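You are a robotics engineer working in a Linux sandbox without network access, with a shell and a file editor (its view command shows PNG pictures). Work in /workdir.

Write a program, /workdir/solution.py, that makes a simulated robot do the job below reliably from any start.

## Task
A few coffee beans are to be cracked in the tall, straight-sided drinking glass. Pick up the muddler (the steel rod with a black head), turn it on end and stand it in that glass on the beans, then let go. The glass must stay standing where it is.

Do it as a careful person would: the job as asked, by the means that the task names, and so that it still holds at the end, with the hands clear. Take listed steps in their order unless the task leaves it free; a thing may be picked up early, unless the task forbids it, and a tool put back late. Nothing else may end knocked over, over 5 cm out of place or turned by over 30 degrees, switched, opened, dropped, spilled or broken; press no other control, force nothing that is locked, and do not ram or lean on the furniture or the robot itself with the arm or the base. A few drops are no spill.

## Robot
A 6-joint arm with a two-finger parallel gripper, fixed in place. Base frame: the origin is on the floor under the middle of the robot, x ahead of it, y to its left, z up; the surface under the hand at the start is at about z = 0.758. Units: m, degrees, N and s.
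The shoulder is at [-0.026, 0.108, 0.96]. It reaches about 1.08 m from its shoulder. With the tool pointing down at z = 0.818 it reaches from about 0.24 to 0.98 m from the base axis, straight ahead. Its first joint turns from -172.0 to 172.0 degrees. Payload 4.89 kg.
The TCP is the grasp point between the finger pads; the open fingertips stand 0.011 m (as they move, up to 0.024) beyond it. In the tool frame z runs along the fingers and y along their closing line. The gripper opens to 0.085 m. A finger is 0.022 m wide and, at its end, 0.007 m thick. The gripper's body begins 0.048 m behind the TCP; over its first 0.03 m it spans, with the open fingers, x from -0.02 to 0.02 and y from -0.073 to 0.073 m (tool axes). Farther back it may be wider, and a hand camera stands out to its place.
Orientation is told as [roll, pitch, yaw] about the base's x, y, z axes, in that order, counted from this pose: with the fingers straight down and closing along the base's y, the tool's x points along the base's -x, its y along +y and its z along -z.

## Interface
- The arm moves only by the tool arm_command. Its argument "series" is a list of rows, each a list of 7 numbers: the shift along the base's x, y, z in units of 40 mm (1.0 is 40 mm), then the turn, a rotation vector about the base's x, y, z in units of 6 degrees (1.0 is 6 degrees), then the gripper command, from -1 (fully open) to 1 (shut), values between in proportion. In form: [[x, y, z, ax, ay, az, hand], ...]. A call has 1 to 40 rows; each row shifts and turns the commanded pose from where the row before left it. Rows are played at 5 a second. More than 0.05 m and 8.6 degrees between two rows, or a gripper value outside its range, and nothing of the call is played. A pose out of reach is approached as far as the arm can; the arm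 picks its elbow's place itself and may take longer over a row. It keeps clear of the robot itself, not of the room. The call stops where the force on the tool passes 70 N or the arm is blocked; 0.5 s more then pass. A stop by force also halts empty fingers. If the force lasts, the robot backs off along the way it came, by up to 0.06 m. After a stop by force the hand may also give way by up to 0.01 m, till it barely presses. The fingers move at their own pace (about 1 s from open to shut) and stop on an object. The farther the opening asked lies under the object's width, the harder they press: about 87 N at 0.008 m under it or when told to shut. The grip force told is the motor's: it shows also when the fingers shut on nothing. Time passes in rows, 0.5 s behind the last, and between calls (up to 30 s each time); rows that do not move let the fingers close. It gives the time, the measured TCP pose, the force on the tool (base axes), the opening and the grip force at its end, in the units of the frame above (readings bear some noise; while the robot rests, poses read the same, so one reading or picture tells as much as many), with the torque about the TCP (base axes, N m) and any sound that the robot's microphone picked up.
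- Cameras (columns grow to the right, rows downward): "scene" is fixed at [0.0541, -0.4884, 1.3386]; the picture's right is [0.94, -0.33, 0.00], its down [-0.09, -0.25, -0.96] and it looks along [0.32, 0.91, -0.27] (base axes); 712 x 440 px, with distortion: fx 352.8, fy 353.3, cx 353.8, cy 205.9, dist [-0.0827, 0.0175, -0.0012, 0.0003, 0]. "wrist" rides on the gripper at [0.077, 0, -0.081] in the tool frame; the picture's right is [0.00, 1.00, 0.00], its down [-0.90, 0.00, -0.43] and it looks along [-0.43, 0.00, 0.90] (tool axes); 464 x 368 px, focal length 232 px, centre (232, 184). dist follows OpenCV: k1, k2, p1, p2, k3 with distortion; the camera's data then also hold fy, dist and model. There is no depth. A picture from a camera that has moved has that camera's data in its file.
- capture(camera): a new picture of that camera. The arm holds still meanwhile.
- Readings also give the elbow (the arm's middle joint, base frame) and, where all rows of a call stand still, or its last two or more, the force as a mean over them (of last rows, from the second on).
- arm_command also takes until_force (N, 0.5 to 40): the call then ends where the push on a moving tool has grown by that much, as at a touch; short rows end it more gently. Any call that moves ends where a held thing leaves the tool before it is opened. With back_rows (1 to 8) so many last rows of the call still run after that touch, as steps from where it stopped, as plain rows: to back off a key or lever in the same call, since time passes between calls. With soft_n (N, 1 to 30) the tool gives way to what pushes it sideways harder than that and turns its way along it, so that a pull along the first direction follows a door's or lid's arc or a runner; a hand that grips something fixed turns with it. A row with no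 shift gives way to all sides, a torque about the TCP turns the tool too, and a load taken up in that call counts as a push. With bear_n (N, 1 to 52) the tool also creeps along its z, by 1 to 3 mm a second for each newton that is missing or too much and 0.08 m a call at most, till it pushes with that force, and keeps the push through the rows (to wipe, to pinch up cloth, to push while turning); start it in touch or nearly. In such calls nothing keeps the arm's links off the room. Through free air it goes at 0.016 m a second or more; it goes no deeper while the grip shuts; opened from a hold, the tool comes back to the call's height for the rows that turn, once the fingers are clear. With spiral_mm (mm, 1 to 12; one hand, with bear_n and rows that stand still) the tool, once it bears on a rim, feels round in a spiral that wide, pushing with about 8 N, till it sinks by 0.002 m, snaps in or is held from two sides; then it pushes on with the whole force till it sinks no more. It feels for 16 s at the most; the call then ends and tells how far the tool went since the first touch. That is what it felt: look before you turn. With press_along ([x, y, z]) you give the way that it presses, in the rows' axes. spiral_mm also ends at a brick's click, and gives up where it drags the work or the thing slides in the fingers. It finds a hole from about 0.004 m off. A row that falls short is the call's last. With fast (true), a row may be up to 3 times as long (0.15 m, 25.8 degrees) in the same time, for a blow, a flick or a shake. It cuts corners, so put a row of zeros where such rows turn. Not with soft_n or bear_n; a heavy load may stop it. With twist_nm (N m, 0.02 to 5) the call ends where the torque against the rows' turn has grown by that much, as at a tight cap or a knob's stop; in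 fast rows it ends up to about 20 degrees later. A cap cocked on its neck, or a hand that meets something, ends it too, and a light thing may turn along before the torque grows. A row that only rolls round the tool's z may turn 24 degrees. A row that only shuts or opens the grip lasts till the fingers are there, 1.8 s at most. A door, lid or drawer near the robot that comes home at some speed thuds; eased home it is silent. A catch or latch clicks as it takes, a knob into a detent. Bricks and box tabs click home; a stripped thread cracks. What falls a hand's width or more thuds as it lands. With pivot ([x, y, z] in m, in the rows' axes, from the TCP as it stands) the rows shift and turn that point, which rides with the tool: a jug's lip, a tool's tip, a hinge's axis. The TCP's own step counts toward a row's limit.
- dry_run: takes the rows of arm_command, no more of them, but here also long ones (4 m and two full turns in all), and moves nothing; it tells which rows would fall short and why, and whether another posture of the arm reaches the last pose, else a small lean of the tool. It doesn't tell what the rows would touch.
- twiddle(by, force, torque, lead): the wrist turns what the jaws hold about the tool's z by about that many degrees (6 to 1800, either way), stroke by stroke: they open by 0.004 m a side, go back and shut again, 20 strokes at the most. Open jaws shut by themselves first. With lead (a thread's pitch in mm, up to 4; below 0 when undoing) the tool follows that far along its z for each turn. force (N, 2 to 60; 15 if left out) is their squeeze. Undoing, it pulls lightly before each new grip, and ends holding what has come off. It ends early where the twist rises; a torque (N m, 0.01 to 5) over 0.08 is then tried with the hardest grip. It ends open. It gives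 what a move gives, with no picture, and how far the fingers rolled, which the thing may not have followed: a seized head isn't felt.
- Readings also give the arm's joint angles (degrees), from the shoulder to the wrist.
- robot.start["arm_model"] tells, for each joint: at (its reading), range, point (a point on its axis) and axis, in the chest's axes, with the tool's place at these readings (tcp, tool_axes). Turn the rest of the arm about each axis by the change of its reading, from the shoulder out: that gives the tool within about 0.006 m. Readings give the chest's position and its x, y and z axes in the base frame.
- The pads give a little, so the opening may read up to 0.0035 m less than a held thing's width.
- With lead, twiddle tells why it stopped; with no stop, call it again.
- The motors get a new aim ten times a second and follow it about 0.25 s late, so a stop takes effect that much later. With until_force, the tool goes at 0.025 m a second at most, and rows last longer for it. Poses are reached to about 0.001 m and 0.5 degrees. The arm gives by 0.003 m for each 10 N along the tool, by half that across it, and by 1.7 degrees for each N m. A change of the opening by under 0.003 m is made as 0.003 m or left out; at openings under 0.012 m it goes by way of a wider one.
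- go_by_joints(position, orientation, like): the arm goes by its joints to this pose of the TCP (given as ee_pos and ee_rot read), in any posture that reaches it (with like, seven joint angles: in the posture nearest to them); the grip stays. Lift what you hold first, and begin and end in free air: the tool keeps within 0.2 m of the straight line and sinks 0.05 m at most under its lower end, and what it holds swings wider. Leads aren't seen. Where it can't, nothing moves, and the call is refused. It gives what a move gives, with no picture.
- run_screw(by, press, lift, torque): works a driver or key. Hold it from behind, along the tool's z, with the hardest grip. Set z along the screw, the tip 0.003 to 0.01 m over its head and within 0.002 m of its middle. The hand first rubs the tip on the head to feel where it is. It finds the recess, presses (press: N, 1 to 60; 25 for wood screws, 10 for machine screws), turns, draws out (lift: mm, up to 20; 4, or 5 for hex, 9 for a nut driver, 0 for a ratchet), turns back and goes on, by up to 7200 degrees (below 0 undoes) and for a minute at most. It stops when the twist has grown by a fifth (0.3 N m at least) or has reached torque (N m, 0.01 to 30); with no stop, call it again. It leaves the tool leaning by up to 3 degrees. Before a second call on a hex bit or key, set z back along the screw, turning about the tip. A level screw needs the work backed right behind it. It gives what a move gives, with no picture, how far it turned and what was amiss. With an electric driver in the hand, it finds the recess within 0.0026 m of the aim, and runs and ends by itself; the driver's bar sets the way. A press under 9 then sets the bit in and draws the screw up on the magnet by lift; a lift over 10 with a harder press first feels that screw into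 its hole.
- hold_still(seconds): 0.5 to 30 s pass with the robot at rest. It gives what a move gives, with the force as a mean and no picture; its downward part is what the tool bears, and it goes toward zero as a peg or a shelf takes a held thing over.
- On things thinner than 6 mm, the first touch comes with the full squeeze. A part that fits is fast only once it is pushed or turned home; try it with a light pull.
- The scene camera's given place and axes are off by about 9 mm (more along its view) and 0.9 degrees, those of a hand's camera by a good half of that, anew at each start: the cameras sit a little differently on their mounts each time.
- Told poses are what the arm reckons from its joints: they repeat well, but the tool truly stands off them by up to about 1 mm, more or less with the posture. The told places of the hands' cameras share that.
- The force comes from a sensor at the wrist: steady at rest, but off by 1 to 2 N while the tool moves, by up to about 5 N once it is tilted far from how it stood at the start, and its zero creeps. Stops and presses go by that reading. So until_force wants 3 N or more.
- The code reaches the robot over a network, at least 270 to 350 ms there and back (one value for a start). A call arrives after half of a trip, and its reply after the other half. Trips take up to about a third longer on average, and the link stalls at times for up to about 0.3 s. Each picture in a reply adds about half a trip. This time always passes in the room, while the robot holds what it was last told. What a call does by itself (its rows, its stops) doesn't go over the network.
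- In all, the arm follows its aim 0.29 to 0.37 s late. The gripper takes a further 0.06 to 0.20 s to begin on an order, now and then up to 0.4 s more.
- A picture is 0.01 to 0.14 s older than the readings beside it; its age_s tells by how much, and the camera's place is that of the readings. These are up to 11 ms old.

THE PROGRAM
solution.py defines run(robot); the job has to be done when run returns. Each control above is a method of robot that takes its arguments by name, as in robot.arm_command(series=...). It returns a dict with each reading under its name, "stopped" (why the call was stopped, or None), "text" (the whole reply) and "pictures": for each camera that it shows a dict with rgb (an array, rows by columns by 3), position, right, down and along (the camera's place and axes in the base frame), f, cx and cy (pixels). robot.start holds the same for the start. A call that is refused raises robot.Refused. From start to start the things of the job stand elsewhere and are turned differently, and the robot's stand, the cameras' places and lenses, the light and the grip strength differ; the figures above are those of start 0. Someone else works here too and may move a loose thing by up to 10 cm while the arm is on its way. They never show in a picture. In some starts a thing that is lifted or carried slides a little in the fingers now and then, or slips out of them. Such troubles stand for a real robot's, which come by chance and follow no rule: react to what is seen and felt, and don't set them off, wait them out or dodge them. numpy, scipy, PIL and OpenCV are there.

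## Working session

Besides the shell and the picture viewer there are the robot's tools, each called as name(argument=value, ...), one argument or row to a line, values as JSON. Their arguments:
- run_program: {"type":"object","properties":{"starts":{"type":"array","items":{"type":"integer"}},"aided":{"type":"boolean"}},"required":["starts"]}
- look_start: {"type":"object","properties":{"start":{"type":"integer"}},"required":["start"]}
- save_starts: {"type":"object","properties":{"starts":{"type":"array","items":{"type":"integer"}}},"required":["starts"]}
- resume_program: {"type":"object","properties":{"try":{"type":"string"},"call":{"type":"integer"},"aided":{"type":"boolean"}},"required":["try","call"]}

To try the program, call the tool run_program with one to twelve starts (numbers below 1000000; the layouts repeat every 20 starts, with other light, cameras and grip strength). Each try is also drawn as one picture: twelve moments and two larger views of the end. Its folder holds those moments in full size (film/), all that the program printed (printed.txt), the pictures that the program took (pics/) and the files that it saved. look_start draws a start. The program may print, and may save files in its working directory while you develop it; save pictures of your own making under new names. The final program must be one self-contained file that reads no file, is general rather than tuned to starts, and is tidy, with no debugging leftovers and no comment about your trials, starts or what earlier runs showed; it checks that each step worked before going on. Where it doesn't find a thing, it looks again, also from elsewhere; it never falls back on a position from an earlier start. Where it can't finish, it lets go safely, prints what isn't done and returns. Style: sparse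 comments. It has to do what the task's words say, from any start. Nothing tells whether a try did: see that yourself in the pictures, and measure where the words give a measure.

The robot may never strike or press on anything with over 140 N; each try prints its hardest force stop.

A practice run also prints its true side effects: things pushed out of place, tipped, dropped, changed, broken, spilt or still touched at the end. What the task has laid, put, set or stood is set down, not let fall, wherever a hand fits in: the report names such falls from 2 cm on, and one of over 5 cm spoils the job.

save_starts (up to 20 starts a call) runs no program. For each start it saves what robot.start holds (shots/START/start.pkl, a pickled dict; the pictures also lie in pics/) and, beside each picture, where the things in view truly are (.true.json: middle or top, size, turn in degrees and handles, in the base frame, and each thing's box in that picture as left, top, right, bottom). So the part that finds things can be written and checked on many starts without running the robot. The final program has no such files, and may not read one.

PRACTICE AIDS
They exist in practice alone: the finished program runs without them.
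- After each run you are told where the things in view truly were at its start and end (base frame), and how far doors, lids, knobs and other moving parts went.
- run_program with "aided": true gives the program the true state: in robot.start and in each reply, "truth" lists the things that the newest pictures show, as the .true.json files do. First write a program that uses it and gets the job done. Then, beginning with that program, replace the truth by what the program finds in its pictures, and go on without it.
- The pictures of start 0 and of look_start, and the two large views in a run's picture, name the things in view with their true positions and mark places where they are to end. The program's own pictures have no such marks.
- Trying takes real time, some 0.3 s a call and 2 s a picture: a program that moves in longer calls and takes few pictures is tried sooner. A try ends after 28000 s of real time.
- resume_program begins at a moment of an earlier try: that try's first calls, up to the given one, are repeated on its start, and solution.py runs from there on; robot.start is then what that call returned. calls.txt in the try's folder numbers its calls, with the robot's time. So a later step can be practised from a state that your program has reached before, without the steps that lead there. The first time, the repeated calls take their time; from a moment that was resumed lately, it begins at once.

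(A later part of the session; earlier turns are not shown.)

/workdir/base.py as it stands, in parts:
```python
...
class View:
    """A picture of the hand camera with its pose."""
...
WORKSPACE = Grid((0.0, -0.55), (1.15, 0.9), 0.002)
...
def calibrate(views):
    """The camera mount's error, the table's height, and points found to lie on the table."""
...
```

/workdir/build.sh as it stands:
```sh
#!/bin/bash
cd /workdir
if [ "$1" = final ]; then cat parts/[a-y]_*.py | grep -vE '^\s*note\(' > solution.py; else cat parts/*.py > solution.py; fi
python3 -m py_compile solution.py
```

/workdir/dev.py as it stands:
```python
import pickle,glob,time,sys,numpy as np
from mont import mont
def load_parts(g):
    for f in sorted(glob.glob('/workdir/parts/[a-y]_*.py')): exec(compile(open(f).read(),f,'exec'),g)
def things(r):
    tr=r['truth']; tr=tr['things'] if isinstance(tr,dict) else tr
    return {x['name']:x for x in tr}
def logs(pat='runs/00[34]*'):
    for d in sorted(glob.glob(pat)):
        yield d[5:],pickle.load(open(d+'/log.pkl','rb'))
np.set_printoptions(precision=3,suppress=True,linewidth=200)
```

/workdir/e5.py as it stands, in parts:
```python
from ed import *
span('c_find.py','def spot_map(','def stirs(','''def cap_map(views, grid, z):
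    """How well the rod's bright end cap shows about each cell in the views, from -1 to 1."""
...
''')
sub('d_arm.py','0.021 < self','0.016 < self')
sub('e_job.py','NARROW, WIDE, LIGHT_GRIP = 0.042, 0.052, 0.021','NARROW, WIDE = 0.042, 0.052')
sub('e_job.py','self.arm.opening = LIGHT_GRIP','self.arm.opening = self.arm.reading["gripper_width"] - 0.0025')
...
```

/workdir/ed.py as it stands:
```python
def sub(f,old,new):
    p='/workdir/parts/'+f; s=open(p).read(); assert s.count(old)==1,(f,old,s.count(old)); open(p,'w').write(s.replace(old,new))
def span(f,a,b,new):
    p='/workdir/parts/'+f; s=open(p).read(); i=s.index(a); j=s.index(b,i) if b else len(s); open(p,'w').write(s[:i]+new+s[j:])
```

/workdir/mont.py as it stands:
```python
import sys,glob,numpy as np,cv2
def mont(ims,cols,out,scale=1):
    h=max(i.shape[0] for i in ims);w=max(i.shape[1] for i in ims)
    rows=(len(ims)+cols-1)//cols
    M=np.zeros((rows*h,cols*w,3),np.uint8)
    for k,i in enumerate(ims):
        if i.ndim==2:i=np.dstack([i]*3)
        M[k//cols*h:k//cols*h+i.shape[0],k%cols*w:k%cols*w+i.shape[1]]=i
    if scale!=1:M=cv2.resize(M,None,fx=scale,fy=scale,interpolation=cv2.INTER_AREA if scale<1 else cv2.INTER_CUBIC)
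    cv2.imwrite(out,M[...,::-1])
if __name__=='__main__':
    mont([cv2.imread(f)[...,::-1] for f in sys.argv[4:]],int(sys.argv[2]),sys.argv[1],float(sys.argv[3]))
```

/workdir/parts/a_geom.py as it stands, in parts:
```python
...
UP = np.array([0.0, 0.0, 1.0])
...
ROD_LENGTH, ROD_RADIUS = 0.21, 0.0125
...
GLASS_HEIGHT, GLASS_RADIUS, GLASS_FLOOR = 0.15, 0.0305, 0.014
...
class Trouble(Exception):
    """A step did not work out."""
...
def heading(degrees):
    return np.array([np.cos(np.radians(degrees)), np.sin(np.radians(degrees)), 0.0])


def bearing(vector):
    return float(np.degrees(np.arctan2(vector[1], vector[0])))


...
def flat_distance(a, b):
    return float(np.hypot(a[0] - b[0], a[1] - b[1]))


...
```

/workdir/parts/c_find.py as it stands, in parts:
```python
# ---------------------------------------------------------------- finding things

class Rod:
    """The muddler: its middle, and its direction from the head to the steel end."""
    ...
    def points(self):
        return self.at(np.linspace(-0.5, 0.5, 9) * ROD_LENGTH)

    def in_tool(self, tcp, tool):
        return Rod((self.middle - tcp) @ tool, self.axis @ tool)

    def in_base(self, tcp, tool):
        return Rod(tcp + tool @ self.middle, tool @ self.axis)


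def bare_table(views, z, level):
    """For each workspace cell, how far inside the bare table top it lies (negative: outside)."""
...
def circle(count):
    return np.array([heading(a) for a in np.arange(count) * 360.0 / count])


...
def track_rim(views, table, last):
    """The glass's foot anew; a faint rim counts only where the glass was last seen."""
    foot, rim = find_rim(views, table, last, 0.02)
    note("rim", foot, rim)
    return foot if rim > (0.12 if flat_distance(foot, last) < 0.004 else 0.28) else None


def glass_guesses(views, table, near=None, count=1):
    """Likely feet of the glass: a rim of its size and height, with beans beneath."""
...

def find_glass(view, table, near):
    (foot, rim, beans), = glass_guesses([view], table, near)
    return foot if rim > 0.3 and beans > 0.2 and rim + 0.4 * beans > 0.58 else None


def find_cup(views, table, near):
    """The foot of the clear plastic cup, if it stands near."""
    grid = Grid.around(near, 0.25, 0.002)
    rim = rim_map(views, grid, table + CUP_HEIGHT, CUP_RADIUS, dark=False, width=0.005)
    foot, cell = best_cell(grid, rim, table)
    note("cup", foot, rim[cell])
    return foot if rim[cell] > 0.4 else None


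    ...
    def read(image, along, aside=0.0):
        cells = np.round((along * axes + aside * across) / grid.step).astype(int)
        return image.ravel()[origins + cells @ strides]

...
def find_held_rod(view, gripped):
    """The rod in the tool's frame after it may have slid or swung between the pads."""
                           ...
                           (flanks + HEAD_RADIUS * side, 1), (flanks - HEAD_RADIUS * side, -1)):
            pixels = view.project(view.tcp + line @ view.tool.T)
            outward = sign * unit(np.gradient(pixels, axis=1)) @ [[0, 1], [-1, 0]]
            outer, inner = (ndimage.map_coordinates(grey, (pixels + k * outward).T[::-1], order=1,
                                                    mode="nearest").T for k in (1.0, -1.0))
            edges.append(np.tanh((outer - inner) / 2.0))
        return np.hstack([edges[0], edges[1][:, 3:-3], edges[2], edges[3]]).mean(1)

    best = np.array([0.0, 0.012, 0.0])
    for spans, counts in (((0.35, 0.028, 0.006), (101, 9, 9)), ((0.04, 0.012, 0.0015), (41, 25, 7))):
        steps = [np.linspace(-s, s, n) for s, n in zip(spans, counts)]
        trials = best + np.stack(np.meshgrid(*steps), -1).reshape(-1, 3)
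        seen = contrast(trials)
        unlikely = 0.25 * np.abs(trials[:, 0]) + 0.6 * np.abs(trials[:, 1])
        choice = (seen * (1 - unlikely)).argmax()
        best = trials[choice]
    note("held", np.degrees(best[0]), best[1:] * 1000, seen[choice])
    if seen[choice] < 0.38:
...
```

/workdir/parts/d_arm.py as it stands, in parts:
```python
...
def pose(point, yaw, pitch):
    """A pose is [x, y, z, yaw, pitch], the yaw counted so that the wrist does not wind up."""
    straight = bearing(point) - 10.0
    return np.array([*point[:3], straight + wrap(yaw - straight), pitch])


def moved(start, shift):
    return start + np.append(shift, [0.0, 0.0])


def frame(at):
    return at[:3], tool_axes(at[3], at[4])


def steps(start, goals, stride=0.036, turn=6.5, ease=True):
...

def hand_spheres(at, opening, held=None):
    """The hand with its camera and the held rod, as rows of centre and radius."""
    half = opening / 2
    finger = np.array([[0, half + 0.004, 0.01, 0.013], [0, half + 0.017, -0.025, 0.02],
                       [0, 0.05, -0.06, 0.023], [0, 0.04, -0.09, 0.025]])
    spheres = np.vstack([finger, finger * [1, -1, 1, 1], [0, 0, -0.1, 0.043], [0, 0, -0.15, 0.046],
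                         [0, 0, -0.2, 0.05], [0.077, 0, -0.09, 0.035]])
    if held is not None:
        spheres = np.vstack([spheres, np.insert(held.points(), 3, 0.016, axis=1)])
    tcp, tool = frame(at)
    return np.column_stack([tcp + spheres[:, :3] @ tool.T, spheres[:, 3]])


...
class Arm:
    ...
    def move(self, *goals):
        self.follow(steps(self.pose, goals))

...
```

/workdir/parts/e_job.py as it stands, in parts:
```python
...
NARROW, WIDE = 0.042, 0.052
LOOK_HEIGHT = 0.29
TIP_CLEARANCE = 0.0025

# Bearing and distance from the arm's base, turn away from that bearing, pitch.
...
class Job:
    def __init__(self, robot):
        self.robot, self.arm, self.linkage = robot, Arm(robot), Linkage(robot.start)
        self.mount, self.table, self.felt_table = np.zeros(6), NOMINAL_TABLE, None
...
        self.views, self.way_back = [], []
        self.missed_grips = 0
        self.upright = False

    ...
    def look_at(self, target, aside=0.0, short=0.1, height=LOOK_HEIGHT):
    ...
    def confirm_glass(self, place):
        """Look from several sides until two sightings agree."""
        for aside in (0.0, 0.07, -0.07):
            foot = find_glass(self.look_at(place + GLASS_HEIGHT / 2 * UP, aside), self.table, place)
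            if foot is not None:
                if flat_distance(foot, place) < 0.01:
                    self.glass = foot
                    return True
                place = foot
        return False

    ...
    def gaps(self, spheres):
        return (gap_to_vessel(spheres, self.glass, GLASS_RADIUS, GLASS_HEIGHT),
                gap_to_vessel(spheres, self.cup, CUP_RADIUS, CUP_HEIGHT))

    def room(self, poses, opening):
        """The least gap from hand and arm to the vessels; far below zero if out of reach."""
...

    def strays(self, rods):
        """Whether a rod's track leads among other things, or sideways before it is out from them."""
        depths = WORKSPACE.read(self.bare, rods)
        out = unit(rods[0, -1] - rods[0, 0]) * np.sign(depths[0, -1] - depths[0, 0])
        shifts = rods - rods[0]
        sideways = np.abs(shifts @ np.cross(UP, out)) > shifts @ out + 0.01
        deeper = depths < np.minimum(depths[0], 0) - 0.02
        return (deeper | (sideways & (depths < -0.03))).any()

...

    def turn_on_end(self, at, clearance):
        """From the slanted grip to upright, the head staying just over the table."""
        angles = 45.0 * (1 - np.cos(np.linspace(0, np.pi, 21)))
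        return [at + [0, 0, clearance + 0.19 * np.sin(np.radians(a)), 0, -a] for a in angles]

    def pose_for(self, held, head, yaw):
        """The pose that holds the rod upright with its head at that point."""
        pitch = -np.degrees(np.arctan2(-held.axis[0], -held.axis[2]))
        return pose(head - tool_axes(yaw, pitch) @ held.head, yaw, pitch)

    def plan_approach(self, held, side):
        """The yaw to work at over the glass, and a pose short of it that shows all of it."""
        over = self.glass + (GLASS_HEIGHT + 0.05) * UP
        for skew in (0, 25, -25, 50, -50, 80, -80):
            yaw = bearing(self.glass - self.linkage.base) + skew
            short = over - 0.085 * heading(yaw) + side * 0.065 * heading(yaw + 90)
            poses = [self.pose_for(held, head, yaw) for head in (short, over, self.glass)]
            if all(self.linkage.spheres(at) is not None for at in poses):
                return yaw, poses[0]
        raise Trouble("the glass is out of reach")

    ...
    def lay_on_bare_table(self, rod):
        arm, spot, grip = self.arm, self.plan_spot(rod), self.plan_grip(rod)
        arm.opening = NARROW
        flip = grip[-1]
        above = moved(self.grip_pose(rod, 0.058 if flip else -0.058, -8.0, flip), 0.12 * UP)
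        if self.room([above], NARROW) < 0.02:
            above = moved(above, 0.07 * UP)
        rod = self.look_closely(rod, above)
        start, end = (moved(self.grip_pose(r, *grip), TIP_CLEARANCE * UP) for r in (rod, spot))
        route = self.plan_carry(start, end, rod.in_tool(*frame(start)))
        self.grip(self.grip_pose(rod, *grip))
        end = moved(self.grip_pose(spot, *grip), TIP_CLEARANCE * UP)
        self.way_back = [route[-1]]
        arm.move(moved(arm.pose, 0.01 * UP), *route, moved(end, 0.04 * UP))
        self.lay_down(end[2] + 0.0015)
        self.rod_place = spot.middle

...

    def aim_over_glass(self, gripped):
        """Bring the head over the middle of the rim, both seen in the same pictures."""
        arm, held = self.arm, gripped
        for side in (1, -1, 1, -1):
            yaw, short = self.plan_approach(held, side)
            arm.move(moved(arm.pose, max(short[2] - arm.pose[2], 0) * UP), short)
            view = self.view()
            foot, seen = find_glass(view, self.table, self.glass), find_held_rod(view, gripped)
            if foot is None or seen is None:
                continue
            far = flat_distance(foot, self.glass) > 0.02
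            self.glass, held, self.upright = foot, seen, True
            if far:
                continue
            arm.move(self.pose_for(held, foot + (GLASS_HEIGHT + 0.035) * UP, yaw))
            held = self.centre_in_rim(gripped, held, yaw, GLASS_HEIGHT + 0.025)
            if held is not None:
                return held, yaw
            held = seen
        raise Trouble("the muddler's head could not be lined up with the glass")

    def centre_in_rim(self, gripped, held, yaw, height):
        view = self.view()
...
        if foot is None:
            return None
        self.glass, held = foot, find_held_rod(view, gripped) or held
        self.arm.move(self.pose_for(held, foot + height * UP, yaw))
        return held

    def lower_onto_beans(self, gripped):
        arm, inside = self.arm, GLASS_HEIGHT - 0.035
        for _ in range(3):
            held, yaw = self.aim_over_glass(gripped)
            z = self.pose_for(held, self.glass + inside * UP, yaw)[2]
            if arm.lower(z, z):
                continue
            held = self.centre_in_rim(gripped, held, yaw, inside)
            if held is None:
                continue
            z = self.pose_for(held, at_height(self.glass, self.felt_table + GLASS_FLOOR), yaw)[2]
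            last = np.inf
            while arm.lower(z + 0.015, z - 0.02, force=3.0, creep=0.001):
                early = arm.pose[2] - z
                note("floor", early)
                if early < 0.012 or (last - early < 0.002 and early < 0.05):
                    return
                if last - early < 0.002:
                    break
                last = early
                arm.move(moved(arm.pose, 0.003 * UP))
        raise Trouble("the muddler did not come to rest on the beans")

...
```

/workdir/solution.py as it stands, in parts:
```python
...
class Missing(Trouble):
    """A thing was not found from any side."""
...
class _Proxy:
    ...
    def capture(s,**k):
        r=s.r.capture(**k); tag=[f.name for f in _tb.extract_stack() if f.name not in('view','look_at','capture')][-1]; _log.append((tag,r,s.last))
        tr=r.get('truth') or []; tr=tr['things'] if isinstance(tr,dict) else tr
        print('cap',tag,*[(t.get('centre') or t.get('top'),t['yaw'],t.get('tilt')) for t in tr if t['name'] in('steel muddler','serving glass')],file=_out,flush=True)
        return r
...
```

```bash
cd /workdir && python3 - <<'EOF'
from dev import *
for d,log in logs('runs/014_start504'):
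    for tag,r,last in log:
        if tag=='note' or not r.get('truth'): continue
        T=things(r)
        if 'clear plastic cup' in T: print(tag,last['t'],[(T[n]['centre'],T[n]['yaw']) for n in ('clear plastic cup','steel muddler') if n in T])
EOF
sed -n '/^cap confirm_rod/,$p' runs/014_start504/trace.txt | head -20 | cut -c1-150; for s in 506 500; do echo $s; sed -n '/INJECT/,$p' runs/014_start$s/trace.txt | grep -E '^(glass|rim)' | head -7; done
```

```text
start 0.0 [([0.809, 0.399, 0.804], -25.0), ([0.762, 0.475, 0.767], -68.0)]
survey 14.2 [([0.809, 0.399, 0.804], -25.0), ([0.762, 0.475, 0.767], -68.0)]
confirm_rod 33.2 [([0.809, 0.399, 0.804], -25.0), ([0.762, 0.475, 0.767], -68.0)]
look_closely 37.9 [([0.809, 0.399, 0.804], -25.0), ([0.762, 0.475, 0.767], -68.0)]
look_closely 74.8 [([0.804, 0.372, 0.804], -2.0), ([0.469, 0.157, 0.767], -109.0)]
centre_in_rim 111.1 [([0.804, 0.372, 0.804], -2.0), ([0.479, 0.323, 0.977], -130.0)]
look_down_on 130.1 [([0.804, 0.372, 0.804], -2.0), ([0.494, 0.319, 0.875], -122.0)]
cap confirm_rod ([0.762, 0.475, 0.767], -68.0, 90) ([0.482, 0.324, 0.769], -100.0, None)
rod 0.9709 [0.7588 0.4741 0.7678]
cup [0.8093 0.3999 0.7553] 0.6686
spot [0.4707 0.1579 0.7678] -19.0 [0.0861 0.0666 0.0802]
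grip [(0.17302968293789608, -0.058, -8.0, 0.0), (0.11812090047330152, -0.035, -24.0, 0.0), (0.08296387837155944, -0.058, 8.0, 0.0)]
  move 10 37.9 [0.7071, 0.454, 0.8981] [0.1, -8.3, 22.8] [0.7, 0.3, -0.4] 0.0421 0.0  
cap look_closely ([0.762, 0.475, 0.767], -68.0, 90) ([0.482, 0.324, 0.769], -100.0, None)
rod 0.9744 [0.7587 0.474  0.7678]
carry 0.125 [-0.16   -0.2771  0.      0.      0.    ]
  move 5 40.5 [0.7078, 0.4536, 0.8342] [0.1, -8.3, 22.8] [0.0, -0.2, -0.8] 0.0421 0.2  
  move 23 44.9 [0.7077, 0.4538, 0.7785] [0.1, -8.2, 22.8] [0.2, -0.5, -0.3] 0.0421 0.1 stopped in row 18: the force on the tool changed by as much as 
touch -0.0001
  move 1 46.1 [0.7087, 0.4542, 0.7805] [0.1, -7.8, 22.8] [0.8, 0.1, -1.0] 0.0421 0.1  
  move 1 47.8 [0.7087, 0.4541, 0.7805] [0.1, -7.7, 22.7] [0.7, 0.2, -0.9] 0.0237 28.8  
  move 32 55.2 [0.4161, 0.1766, 0.8214] [0.1, -8.1, -19.0] [0.5, -0.1, -0.6] 0.0237 29.2  
  move 13 58.7 [0.4158, 0.1764, 0.7826] [-0.3, -7.7, -18.9] [0.1, -0.5, -0.4] 0.0237 18.1  
  move 1 60.6 [0.4158, 0.1764, 0.7826] [-0.3, -7.7, -18.9] [0.4, -0.4, 0.3] 0.0304 0.0  
  move 1 62.1 [0.4158, 0.1764, 0.7826] [-0.3, -7.7, -18.9] [0.4, -0.4, 0.1] 0.0524 0.1  
  move 9 64.9 [0.4145, 0.1767, 1.0248] [-0.1, -7.9, -18.9] [-0.4, -0.2, -0.6] 0.0524 0.0  
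  move 11 68.0 [0.4013, 0.2633, 1.0446] [-0.3, -20.1, 37.4] [0.0, 0.4, -1.9] 0.0524 0.1  
506
rim [0.7876 0.1335 0.7685] 0.1343
glass [0.8576 0.104  0.7685] 0.3247 0.6316
glass [0.8566 0.104  0.7685] 0.598 0.6978
glass [0.8576 0.103  0.7685] 0.7373 0.5454
rim [0.8476 0.086  0.7685] 0.1445
glass [0.8571 0.1035 0.7685] 0.6164 0.6961
glass [0.8566 0.105  0.7685] 0.5701 0.3737
500
glass [ 0.7469 -0.0392  0.7585] 0.4762 0.0
glass [ 0.7474 -0.0392  0.7585] 0.5178 0.0
glass [ 0.7469 -0.0392  0.7585] 0.5101 0.0
glass [ 0.7474 -0.0392  0.7585] 0.5138 0.0
glass [ 0.7469 -0.0392  0.7585] 0.6197 -0.2007
glass [ 0.7469 -0.0392  0.7585] 0.6906 -0.0052
glass [ 0.7469 -0.0392  0.7585] 0.6898 0.4365
```

View /workdir/runs/014_start504/film.png

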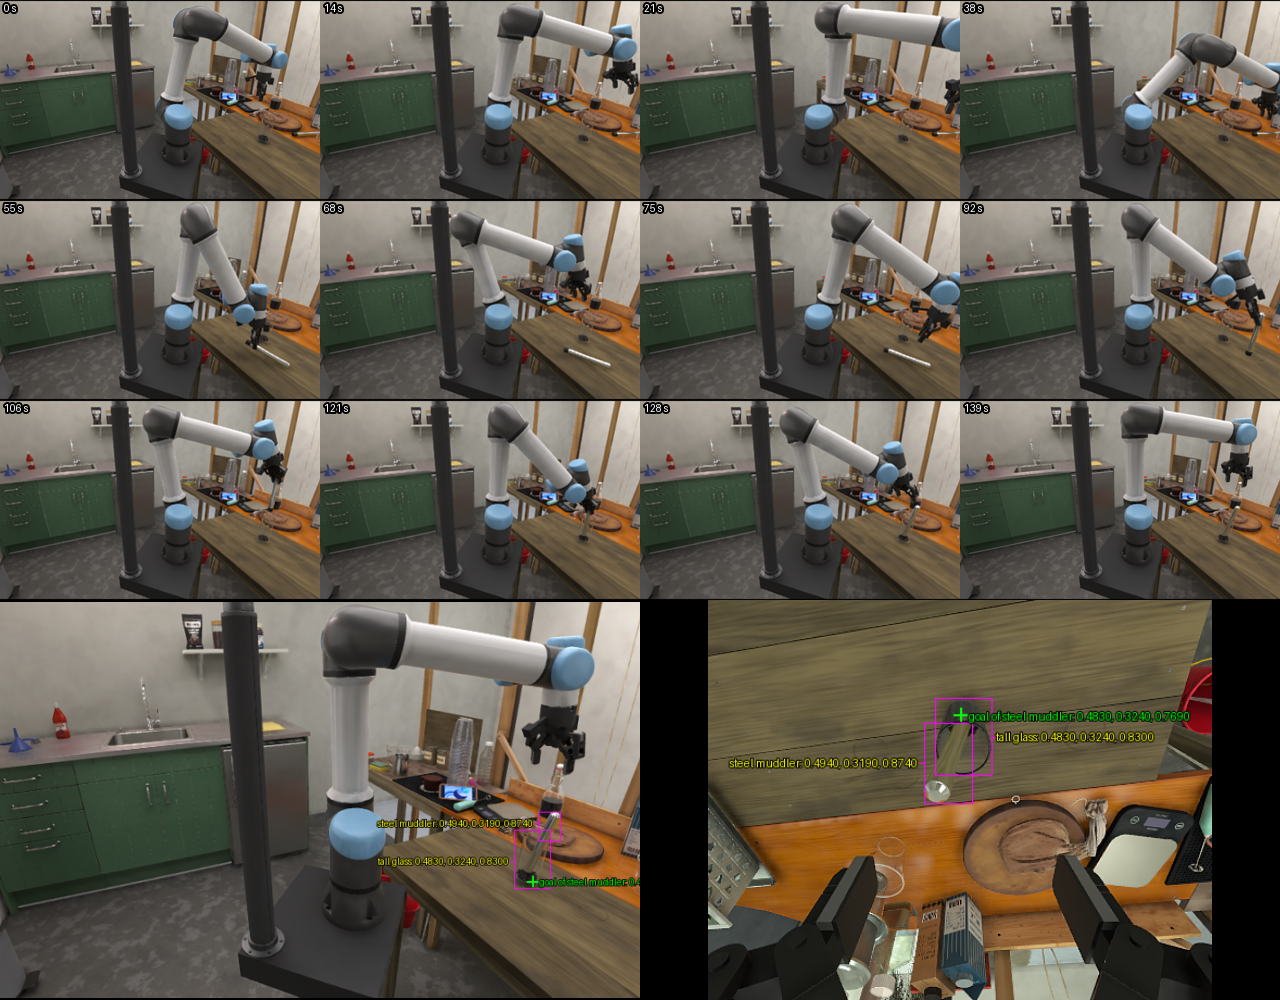

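```bash
cd /workdir && ls runs/014_start504/film | head -20; cat t6.py; python3 - <<'EOF'
import cv2,glob,numpy as np
f=sorted(glob.glob('/workdir/runs/014_start504/film/*'))
f=[x for x in f if 'wrist' not in x]
ims=[cv2.imread(x) for x in f[4:6]]
h,w=ims[0].shape[:2]
cv2.imwrite('/workdir/v/droop.png',np.hstack([cv2.resize(i[int(h*.55):int(h*.95),int(w*.68):],None,fx=2,fy=2,interpolation=cv2.INTER_CUBIC) for i in ims]))
EOF
```

```text
00_0s.png
01_14s.png
02_21s.png
03_38s.png
04_55s.png
05_68s.png
06_75s.png
07_92s.png
08_106s.png
09_121s.png
10_128s.png
11_139s.png
from dev import *
load_parts(globals())
N={}
def note(k,*a): N[k]=a
class R: pass
rng=np.random.default_rng(0)
for n,L in logs('runs/00[56]*'):
    V=[View(r['pictures']['wrist'],s) for t,r,s in L if t=='survey'][:6]
    m,z,lv=calibrate(V); R.start=L[0][1]; j=Job(R); j.table=j.felt_table=z; j.bare=bare_table(V,z,lv)
    g=np.array(things([r for t,r,s in L if t=='confirm_glass'][0])['tall glass']['centre']);g[2]=z
    T=things([r for t,r,s in L if t=='confirm_rod'][0])['steel muddler']; rod=Rod(np.array(T['centre']),heading(T['yaw']+90))
    o=[]
    for d in(0,.1*heading(rng.uniform(180,270))):
        j.glass=g+d;t=time.time()
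        try: s=j.plan_spot(rod); o+=[j.glass[:2],s.middle[:2],round(N['spot'][1]),N['spot'][2],'|']
        except Trouble as e: o+=[j.glass[:2],'NONE']
    print(n[9:],*o,round(time.time()-t,1))
```

View /workdir/v/droop.png

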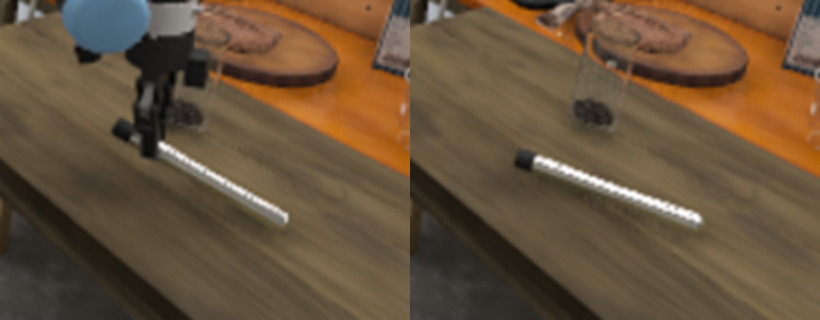

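```bash
cd /workdir && for f in runs/0{08,09,10,11,14}*/trace.txt; do echo -n "$(echo $f | sed 's/.*start//; s/.trace.txt//'):$(grep -m1 -A2 '^touch' $f | tail -1 | awk '{print $14}') "; done; cat > inject4.py <<'EOF'

_ac=_Proxy.arm_command
def _inj(s,**k):
    fn=[f.name for f in _tb.extract_stack() if f.name not in('_p','_inj','play','move','follow','lower','travel','set_fingers','let_go')][-1]
    if fn=='lay_on_bare_table' and k['series'][0][6]==1:
        o=[]
        for i in range(0,len(k['series']),4):
            r=_ac(s,series=k['series'][i:i+4]); c=s.capture(camera='wrist')
            tr=c['truth']; tr=tr['things'] if isinstance(tr,dict) else tr
            o+=[(round(r['ee_pos'][2],2),[t['tilt'] for t in tr if t['name']=='steel muddler'],round(float(np.hypot(*r['moment'][:2])),2))]
        print(r['finger_force'],*o); s.stop=1
        return r
    if getattr(s,'stop',0) and fn=='rise': raise Missing('end of test')
    return _ac(s,**k)
_Proxy.arm_command=_inj
EOF
./build.sh; cat inject4.py >> solution.py
```

```text
106:86.8 110:33.0 114:77.6 118:57.7 121:51.5 122:87.7 123:44.3 125:91.7 127:86.9 128:90.0 131:64.7 132:43.0 12009:72.1 123412:69.0 23413:45.7 34515:30.4 45616:22.9 5000:28.8 56717:83.7 67819:86.7 7304:55.3 78903:43.4 89006:49.3 91210:39.6 201:81.5 203:83.6 204:88.4 205:93.9 208:72.5 212:71.4 214:31.8 215:69.8 218:57.6 235:55.6 300:37.1 302:33.8 306:40.1 307:88.2 309:94.2 310:68.7 311:94.7 313:64.3 316:45.8 317:78.6 319:91.3 335:90.8 500:96.3 501:79.9 502:87.8 503:57.1 504:28.8 505:92.8 506:52.3 507:35.6 508:48.1 511:75.9 
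```

run_program(
  starts=[504,413,110],
  aided=true,
)

```text
start 504: the program ran to its end; ended at 72 s after 42 calls; force stops 0; side effects: plastic cup tipped; plastic cup was pushed out of place; picture: runs/015_start504/film.png
truly, at the start (base frame, m): steel muddler middle [0.762, 0.475, 0.767], turned -68.0 degrees; serving glass top [0.482, 0.324, 0.769], turned -100.0 degrees; tall glass middle [0.482, 0.324, 0.83], turned -100.0 degrees; drawstring middle [0.472, 0.618, 0.762]; cloth bag middle [0.573, 0.623, 0.785]; round wooden board middle [0.623, 0.599, 0.767], turned -45.0 degrees; tare button middle [0.429, 0.715, 0.771], slid to -0.0 (shut 0.0, open 0.001); clear plastic cup middle [0.809, 0.399, 0.804], turned -25.0 degrees; kitchen scale middle [0.474, 0.795, 0.767], turned -61.0 degrees
truly, at the end (base frame, m): steel muddler middle [0.469, 0.157, 0.767], turned -109.0 degrees; tall glass middle [0.482, 0.324, 0.83], turned -100.0 degrees; clear plastic cup middle [0.804, 0.316, 0.792], turned -1.0 degrees
truly, parts that move: tare button slides from 0 (shut) to 1 (open) mm: -0 at the start, -0 to -0 on the way, -0 at the end; wire clasp turns from 0 (shut) to 100 (open) degrees: -0 at the start, -0 to -0 on the way, -0 at the end; swing stopper turns from 0 (shut) to 110 (open) degrees: 0 at the start, 0 to 0 on the way, 0 at the end
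29.4 (0.85, [102], 0.11) (0.91, [105], 0.14) (0.91, [105], 0.11) (0.91, [105], 0.08) (0.91, [105], 0.13) (0.91, [105], 0.14) (0.9, [105], 0.06) (0.82, [104], 0.12)
Not done: the muddler does not stand in the glass, since end of test.
The hand could not be drawn clear: end of test.

start 413: the program ran to its end; ended at 67 s after 37 calls; force stops 0; side effects: none; picture: runs/015_start413/film.png
truly, at the start (base frame, m): steel muddler middle [0.717, 0.566, 0.777], turned -62.0 degrees; serving glass top [0.656, 0.242, 0.778], turned -73.0 degrees; tall glass middle [0.656, 0.242, 0.839], turned -73.0 degrees; cloth bag middle [0.515, 0.696, 0.795]; drawstring middle [0.415, 0.682, 0.772]; clear plastic cup middle [0.771, 0.495, 0.813], turned -19.0 degrees; round wooden board middle [0.567, 0.677, 0.777], turned -39.0 degrees
truly, at the end (base frame, m): steel muddler middle [0.43, 0.239, 0.777], turned 23.0 degrees; serving glass top [0.656, 0.242, 0.778], turned -73.0 degrees; tall glass middle [0.656, 0.242, 0.839], turned -73.0 degrees; clear plastic cup middle [0.771, 0.495, 0.813], turned -19.0 degrees
truly, parts that move: wire clasp turns from 0 (shut) to 100 (open) degrees: -0 at the start, -0 to -0 on the way, -0 at the end; swing stopper turns from 0 (shut) to 110 (open) degrees: 0 at the start, 0 to 0 on the way, 0 at the end
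20.2 (0.85, [90], 0.09) (0.86, [90], 0.03) (0.86, [90], 0.12) (0.86, [90], 0.18) (0.86, [90], 0.13) (0.83, [90], 0.11)
Not done: the muddler does not stand in the glass, since end of test.
The hand could not be drawn clear: end of test.

start 110: the program ran to its end; ended at 66 s after 37 calls; force stops 0; side effects: none; picture: runs/015_start110/film.png
truly, at the start (base frame, m): steel muddler middle [0.748, 0.556, 0.78], turned -66.0 degrees; serving glass top [0.788, 0.313, 0.781], turned -107.0 degrees; drawstring middle [0.456, 0.694, 0.775]; cloth bag middle [0.556, 0.7, 0.798]; tare button middle [0.41, 0.79, 0.784], slid to -0.0 (shut 0.0, open 0.001); round wooden board middle [0.607, 0.678, 0.78], turned -43.0 degrees
truly, at the end (base frame, m): steel muddler middle [0.494, 0.285, 0.78], turned -127.0 degrees; serving glass top [0.788, 0.313, 0.781], turned -107.0 degrees; tall glass middle [0.788, 0.313, 0.842], turned -107.0 degrees; clear plastic cup middle [0.797, 0.481, 0.817], turned -23.0 degrees; cloth bag middle [0.556, 0.7, 0.798]; round wooden board middle [0.607, 0.678, 0.78], turned -43.0 degrees
truly, parts that move: tare button slides from 0 (shut) to 1 (open) mm: -0 at the start, -0 to -0 on the way, -0 at the end
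33.1 (0.85, [90], 0.14) (0.86, [90], 0.08) (0.86, [90], 0.05) (0.86, [90], 0.03) (0.86, [90], 0.04) (0.83, [90], 0.2)
Not done: the muddler does not stand in the glass, since end of test.
The hand could not be drawn clear: end of test.
```

```bash
cd /workdir && cat > e6.py <<'EOF'
from ed import *
span('e_job.py','    def strays(','    def turn_on_end','''    def way_out(self, rod):
        """Along the rod toward the bare table."""
        depths = WORKSPACE.read(self.bare, rod.points())
        return rod.axis if depths[-1] > depths[0] else -rod.axis

    def strays(self, rods, out):
        """Whether a rod's track leads among other things, or sideways before it is out of them."""
        depths, shifts = WORKSPACE.read(self.bare, rods), rods - rods[0]
        sideways = np.abs(shifts @ np.cross(UP, out)) > shifts @ out + 0.01
        deeper = depths < np.minimum(depths[0], 0) - 0.02
        return (deeper | (sideways & (depths < -0.03))).any()

    def rate_carry(self, way, held, out):
        """The cost of a way and the height it needs, should the rod sag in the fingers."""
        track = way[:1] + steps(way[0], way[1:], 0.025, 10.0, ease=False)
        rods = np.array([held.in_base(*frame(at)).points() for at in track])
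        if self.strays(rods, out):
            return np.inf, HIGH_CARRY
        sag = 0.42 * (held.points() @ held.axis) * np.sign(held.middle @ held.axis)
        sagging = np.vstack([*rods, *(rods - np.outer(sag, UP))])
        spheres = np.vstack([hand_spheres(at, 2 * ROD_RADIUS) for at in track]
                            + [np.insert(sagging, 3, 0.016, axis=1)])
        wide = np.linalg.norm((rods - self.glass)[..., :2], axis=-1).min()
        length = sum(flat_distance(a, b) for a, b in zip(way, way[1:]))
        for lift in (0.06, 0.1, 0.14, 0.2):
            to_glass, to_cup = self.gaps(spheres + [0, 0, lift, 0])
            if to_glass > 0.025 and to_cup > 0.015:
                return lift + 0.25 * length - min(wide, 0.12) - min(to_glass, 0.05), lift
        return np.inf, HIGH_CARRY

    def plan_carry(self, start, end, rod):
        """A low way that draws the rod out from among the other things and round the vessels."""
        held, out = rod.in_tool(*frame(start)), self.way_out(rod)
        best = (np.inf, HIGH_CARRY, [start, end])
        for pulled in (moved(start, distance * out) for distance in (0.0, 0.07, 0.1, 0.15)):
            for detour in [np.zeros(3), *(0.1 * circle(18)), *(0.22 * circle(18))]:
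                way = [start, pulled, moved(pulled, detour), end]
                cost, lift = self.rate_carry(way, held, out)
                if cost < best[0] and self.room([moved(at, lift * UP) for at in way], 0.025) > 0.01:
                    best = (cost, lift, way)
        _, lift, way = best
        note("carry", lift, way[1] - start, way[-2] - way[1])
        return [moved(at, lift * UP) for at in way]

''')
sub('e_job.py','LOOK_HEIGHT = 0.29\n','LOOK_HEIGHT = 0.29\nHIGH_CARRY = 0.28\n')
sub('d_arm.py','''def hand_spheres(at, opening, held=None):
    """The hand with its camera and the held rod, as''','''def hand_spheres(at, opening):
    """The hand with its camera, as''')
sub('d_arm.py','''    if held is not None:
        spheres = np.vstack([spheres, np.insert(held.points(), 3, 0.016, axis=1)])
''','')
sub('e_job.py','self.plan_carry(start, end, rod.in_tool(*frame(start)))','self.plan_carry(start, end, rod)')
sub('c_find.py','best = np.array([0.0, 0.012, 0.0])','best = np.array([-0.112, 0.012, 0.0])')
sub('c_find.py','((0.35, 0.028, 0.006), (101, 9, 9))','((0.448, 0.028, 0.006), (129, 9, 9))')
span('c_find.py','def find_glass(','def find_cup','''def find_glass(view, table, near):
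    """The glass's foot if a rim shows, and whether the beans beneath make it sure."""
    (foot, rim, beans), = glass_guesses([view], table, near)
    sure = rim > 0.3 and beans > 0.2 and rim + 0.4 * beans > 0.58
    return foot if sure or max(rim, rim + 0.4 * beans) > 0.45 else None, sure


''')
sub('e_job.py','''            foot = find_glass(self.look_at(place + GLASS_HEIGHT / 2 * UP, aside), self.table, place)
            if foot is not None:
                if flat_distance(foot, place) < 0.01:
                    self.glass = foot
                    return True
                place = foot
''','''            view = self.look_at(place + GLASS_HEIGHT / 2 * UP, aside)
            foot, sure = find_glass(view, self.table, place)
            if sure and flat_distance(foot, place) < 0.01:
                self.glass = foot
                return True
            if foot is not None:
                place = foot
''')
span('e_job.py','    def aim_over_glass(','    def lower_onto_beans','''    def aim_over_glass(self, gripped):
        """Bring the head over the middle of the rim, both seen in the same pictures."""
        arm, held, place = self.arm, gripped, self.glass
        for side in (1, -1) * 3:
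            yaw, short = self.plan_approach(held, place, side)
            arm.move(moved(arm.pose, max(short[2] - arm.pose[2], 0) * UP), short)
            self.upright = True
            view = self.view()
            foot, sure = find_glass(view, self.table, place)
            seen = find_held_rod(view, gripped)
            ready = sure and seen is not None and flat_distance(foot, place) < 0.02
            held, place = seen or held, self.glass if foot is None else foot
            if sure:
                self.glass = foot
            if ready:
                arm.move(self.pose_for(held, foot + (GLASS_HEIGHT + 0.035) * UP, yaw))
                centred = self.centre_in_rim(gripped, held, yaw, GLASS_HEIGHT + 0.025)
                if centred is not None:
                    return centred, yaw
        raise Trouble("the muddler's head could not be lined up with the glass")

    def centre_in_rim(self, gripped, held, yaw, height):
        """Where the rim is hidden, go on only once a side view has shown the glass unmoved."""
        view = self.view()
        foot = track_rim([view], self.table, self.glass)
        if foot is not None:
            self.glass = foot
        elif self.hidden_rim is None or flat_distance(self.hidden_rim, self.glass) > 0.005:
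            self.hidden_rim = self.glass
            return None
        held = find_held_rod(view, gripped) or held
        self.arm.move(self.pose_for(held, self.glass + height * UP, yaw))
        return held

''')
sub('e_job.py','''self.bare = self.glass = self.cup = self.rod_place = self.lost_at = None''','''self.bare = self.glass = self.cup = self.hidden_rim = None
        self.rod_place = self.lost_at = None''')
span('e_job.py','    def plan_approach(','    # ---------','''    def plan_approach(self, held, foot, side):
        """The yaw to work at over the glass, and a pose short of it that shows all of it."""
        over = foot + (GLASS_HEIGHT + 0.05) * UP
        for skew in (0, 25, -25, 50, -50, 80, -80):
            yaw = bearing(foot - self.linkage.base) + skew
            short = over - 0.085 * heading(yaw) + side * 0.065 * heading(yaw + 90)
            poses = [self.pose_for(held, head, yaw) for head in (short, over, foot)]
            if all(self.linkage.spheres(at) is not None for at in poses):
                return yaw, poses[0]
        raise Trouble("the glass is out of reach")

''')
EOF
python3 e6.py; cat > t10.py <<'EOF'
from dev import *
import os
load_parts(globals())
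N={}
def note(k,*a): N[k]=a
class R: pass
C=pickle.load(open('bare.pkl','rb')) if os.path.exists('bare.pkl') else {}
for n,L in logs('runs/01[01]*'):
    if n not in C:
        V=[View(r['pictures']['wrist'],s) for t,r,s in L if t=='survey'][:6]
        m,z,lv=calibrate(V); C[n]=(z,bare_table(V,z,lv).astype(np.float32))
    R.start=L[0][1]; j=Job(R); j.table,j.bare=C[n]; j.felt_table=j.table
    nt=lambda k:[a[1:] for t,a,_ in L if t=='note' and a[0]==k]
    j.glass=nt('glass')[1][0]; c=nt('cup')[0]; j.cup=c[0] if c[1]>0.4 else None
    p=[a for a in nt('path') if a[3]=='lay_on_bare_table'][0][0]
    rod=Rod(nt('rod')[1][1],heading(p[0][3])); t=time.time()
    j.plan_carry(p[0],moved(p[-1],(p[0][2]-p[-1][2])*UP),rod)
    print(n[9:],round(float(c[1]),2),N['carry'][0],N['carry'][1][:2],N['carry'][2][:2],round(time.time()-t,1))
pickle.dump(C,open('bare.pkl','wb'))
EOF
python3 t10.py
```

```text
201 0.57 0.06 [-0.067 -0.02 ] [-0.22  0.  ] 0.2
203 0.51 0.2 [-0.066 -0.023] [-0.038 -0.217] 0.2
204 0.6 0.2 [0. 0.] [-0.11  -0.191] 0.2
205 0.48 0.06 [-0.063 -0.03 ] [0. 0.] 0.2
208 0.68 0.06 [0. 0.] [-0.207 -0.075] 0.2
212 0.48 0.2 [0. 0.] [-0.11  -0.191] 0.2
214 0.58 0.06 [-0.09  -0.043] [-0.207 -0.075] 0.2
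215 0.57 0.2 [0. 0.] [-0.11  -0.191] 0.2
218 0.65 0.06 [-0.094 -0.035] [-0.094 -0.034] 0.2
235 0.64 0.2 [0. 0.] [-0.11  -0.191] 0.2
300 0.58 0.06 [0. 0.] [0. 0.] 0.2
302 0.68 0.06 [0. 0.] [0. 0.] 0.2
306 0.56 0.06 [0. 0.] [-0.094 -0.034] 0.2
307 0.6 0.06 [0. 0.] [-0.1  0. ] 0.2
309 0.47 0.06 [0. 0.] [-0.094 -0.034] 0.2
310 0.56 0.06 [-0.064 -0.028] [-0.077 -0.064] 0.2
311 0.46 0.06 [0. 0.] [0. 0.] 0.1
313 0.7 0.06 [-0.088 -0.047] [-0.05  -0.087] 0.2
316 0.55 0.06 [0. 0.] [-0.094 -0.034] 0.2
317 0.32 0.06 [0. 0.] [0. 0.] 0.1
319 0.32 0.06 [0. 0.] [0. 0.] 0.1
335 0.48 0.2 [0. 0.] [-0.11  -0.191] 0.2
```

```bash
cd /workdir && cat > e7.py <<'EOF'
from ed import *
sub('e_job.py','def strays(self, rods, out):','def strays(self, rods, out, spread):')
sub('e_job.py','> shifts @ out + 0.01','> spread * shifts @ out + 0.01')
sub('e_job.py','if self.strays(rods, out):','if self.strays(rods, out, 1.0):')
span('e_job.py','        wide = np.linalg.norm((rods - self.glass)','    def plan_carry','''        cost = 0.25 * sum(flat_distance(a, b) for a, b in zip(way, way[1:]))
        for foot, wide in ((self.glass, 0.12), (self.cup, 0.085)):
            if foot is not None:
                cost -= min(np.linalg.norm((rods - foot)[..., :2], axis=-1).min(), wide)
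        blind = self.cup is None and self.strays(rods, out, 0.25)
        for lift in (0.2,) if blind else (0.06, 0.1, 0.14, 0.2):
            to_glass, to_cup = self.gaps(spheres + [0, 0, lift, 0])
            if to_glass > 0.025 and to_cup > 0.018:
                return cost + lift - min(to_glass, 0.05) - min(to_cup, 0.03), lift
        return np.inf, HIGH_CARRY

''')
sub('e_job.py','(0.0, 0.07, 0.1, 0.15)','(0.0, 0.06, 0.09, 0.12, 0.15)')
sub('e_job.py','*(0.1 * circle(18)), *(0.22 * circle(18))','*(0.1 * circle(36)), *(0.22 * circle(36))')
EOF
python3 e7.py; python3 t10.py; cat > t11.py <<'EOF'
from dev import *
load_parts(globals())
N={}
def note(k,*a): N[k]=a
W=pickle.load(open('world.pkl','rb')); out=[]
for n,L in list(logs('runs/00[89]*'))+list(logs('runs/01[014]*')):
    nt=lambda k:[a[1:] for t,a,_ in L if t=='note' and a[0]==k]
    m,z,_=nt('table')[0]; mid=nt('rod')[0][1]
    V=lambda tag:[View(r['pictures']['wrist'],s,m) for t,r,s in L if t==tag]
    c=[t['centre'] for t in W[int(n[9:])%20] if t['name']=='clear plastic cup'][0]
    o=[]
    for vs in (V('confirm_rod')[:1],V('look_closely')[:1],V('confirm_rod')[:1]+V('look_closely')[:1]):
        find_cup(vs,z,mid); o+=[N['cup'][1],flat_distance(N['cup'][0],c)]
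    find_cup(V('confirm_rod')[-1:],z,nt('rod')[-1][1]); o+=[N['cup'][1]]
    out.append(o)
out=np.array(out); print(out[np.argsort(out[:,0])[:8]]); print(out.max(0))
EOF
python3 t11.py
```

```text
201 0.57 0.06 [-0.058 -0.017] [-0.22  0.  ] 0.5
203 0.51 0.2 [-0.113 -0.04 ] [-0.038 -0.217] 0.4
204 0.6 0.2 [-0.111 -0.046] [-0.017 -0.098] 0.4
205 0.48 0.06 [-0.081 -0.038] [0. 0.] 0.4
208 0.68 0.06 [0. 0.] [-0.217 -0.038] 0.4
212 0.48 0.2 [-0.114 -0.038] [-0.034 -0.094] 0.4
214 0.58 0.06 [-0.081 -0.039] [-0.207 -0.075] 0.5
215 0.57 0.2 [-0.08  -0.041] [-0.034 -0.094] 0.4
218 0.65 0.06 [0. 0.] [-0.217 -0.038] 0.4
235 0.64 0.2 [-0.054 -0.027] [-0.034 -0.094] 0.4
300 0.58 0.06 [-0.058 -0.017] [0. 0.] 0.3
302 0.68 0.06 [-0.055 -0.025] [0. 0.] 0.4
306 0.56 0.06 [0. 0.] [-0.098 -0.017] 0.4
307 0.6 0.06 [0. 0.] [-0.1  0. ] 0.4
309 0.47 0.06 [0. 0.] [-0.098 -0.017] 0.4
310 0.56 0.06 [-0.11  -0.049] [-0.064 -0.077] 0.4
311 0.46 0.06 [0. 0.] [0. 0.] 0.4
313 0.7 0.06 [-0.106 -0.056] [-0.034 -0.094] 0.4
316 0.55 0.06 [0. 0.] [-0.094 -0.034] 0.4
317 0.32 0.06 [0. 0.] [0. 0.] 0.4
319 0.32 0.06 [-0.056 -0.021] [0. 0.] 0.4
335 0.48 0.2 [0. 0.] [-0.11  -0.191] 0.4
[[0.305 0.379 0.392 0.002 0.309 0.003 0.571]
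 [0.324 0.146 0.364 0.001 0.44  0.001 0.6  ]
 [0.326 0.001 0.314 0.002 0.356 0.001 0.297]
 [0.333 0.147 0.296 0.002 0.333 0.147 0.362]
 [0.357 0.001 0.343 0.162 0.463 0.001 0.371]
 [0.381 0.002 0.321 0.001 0.478 0.001 0.369]
 [0.387 0.002 0.275 0.002 0.396 0.001 0.282]
 [0.412 0.001 0.31  0.002 0.518 0.002 0.256]]
[0.77  0.379 0.457 0.162 0.799 0.147 0.609]
```

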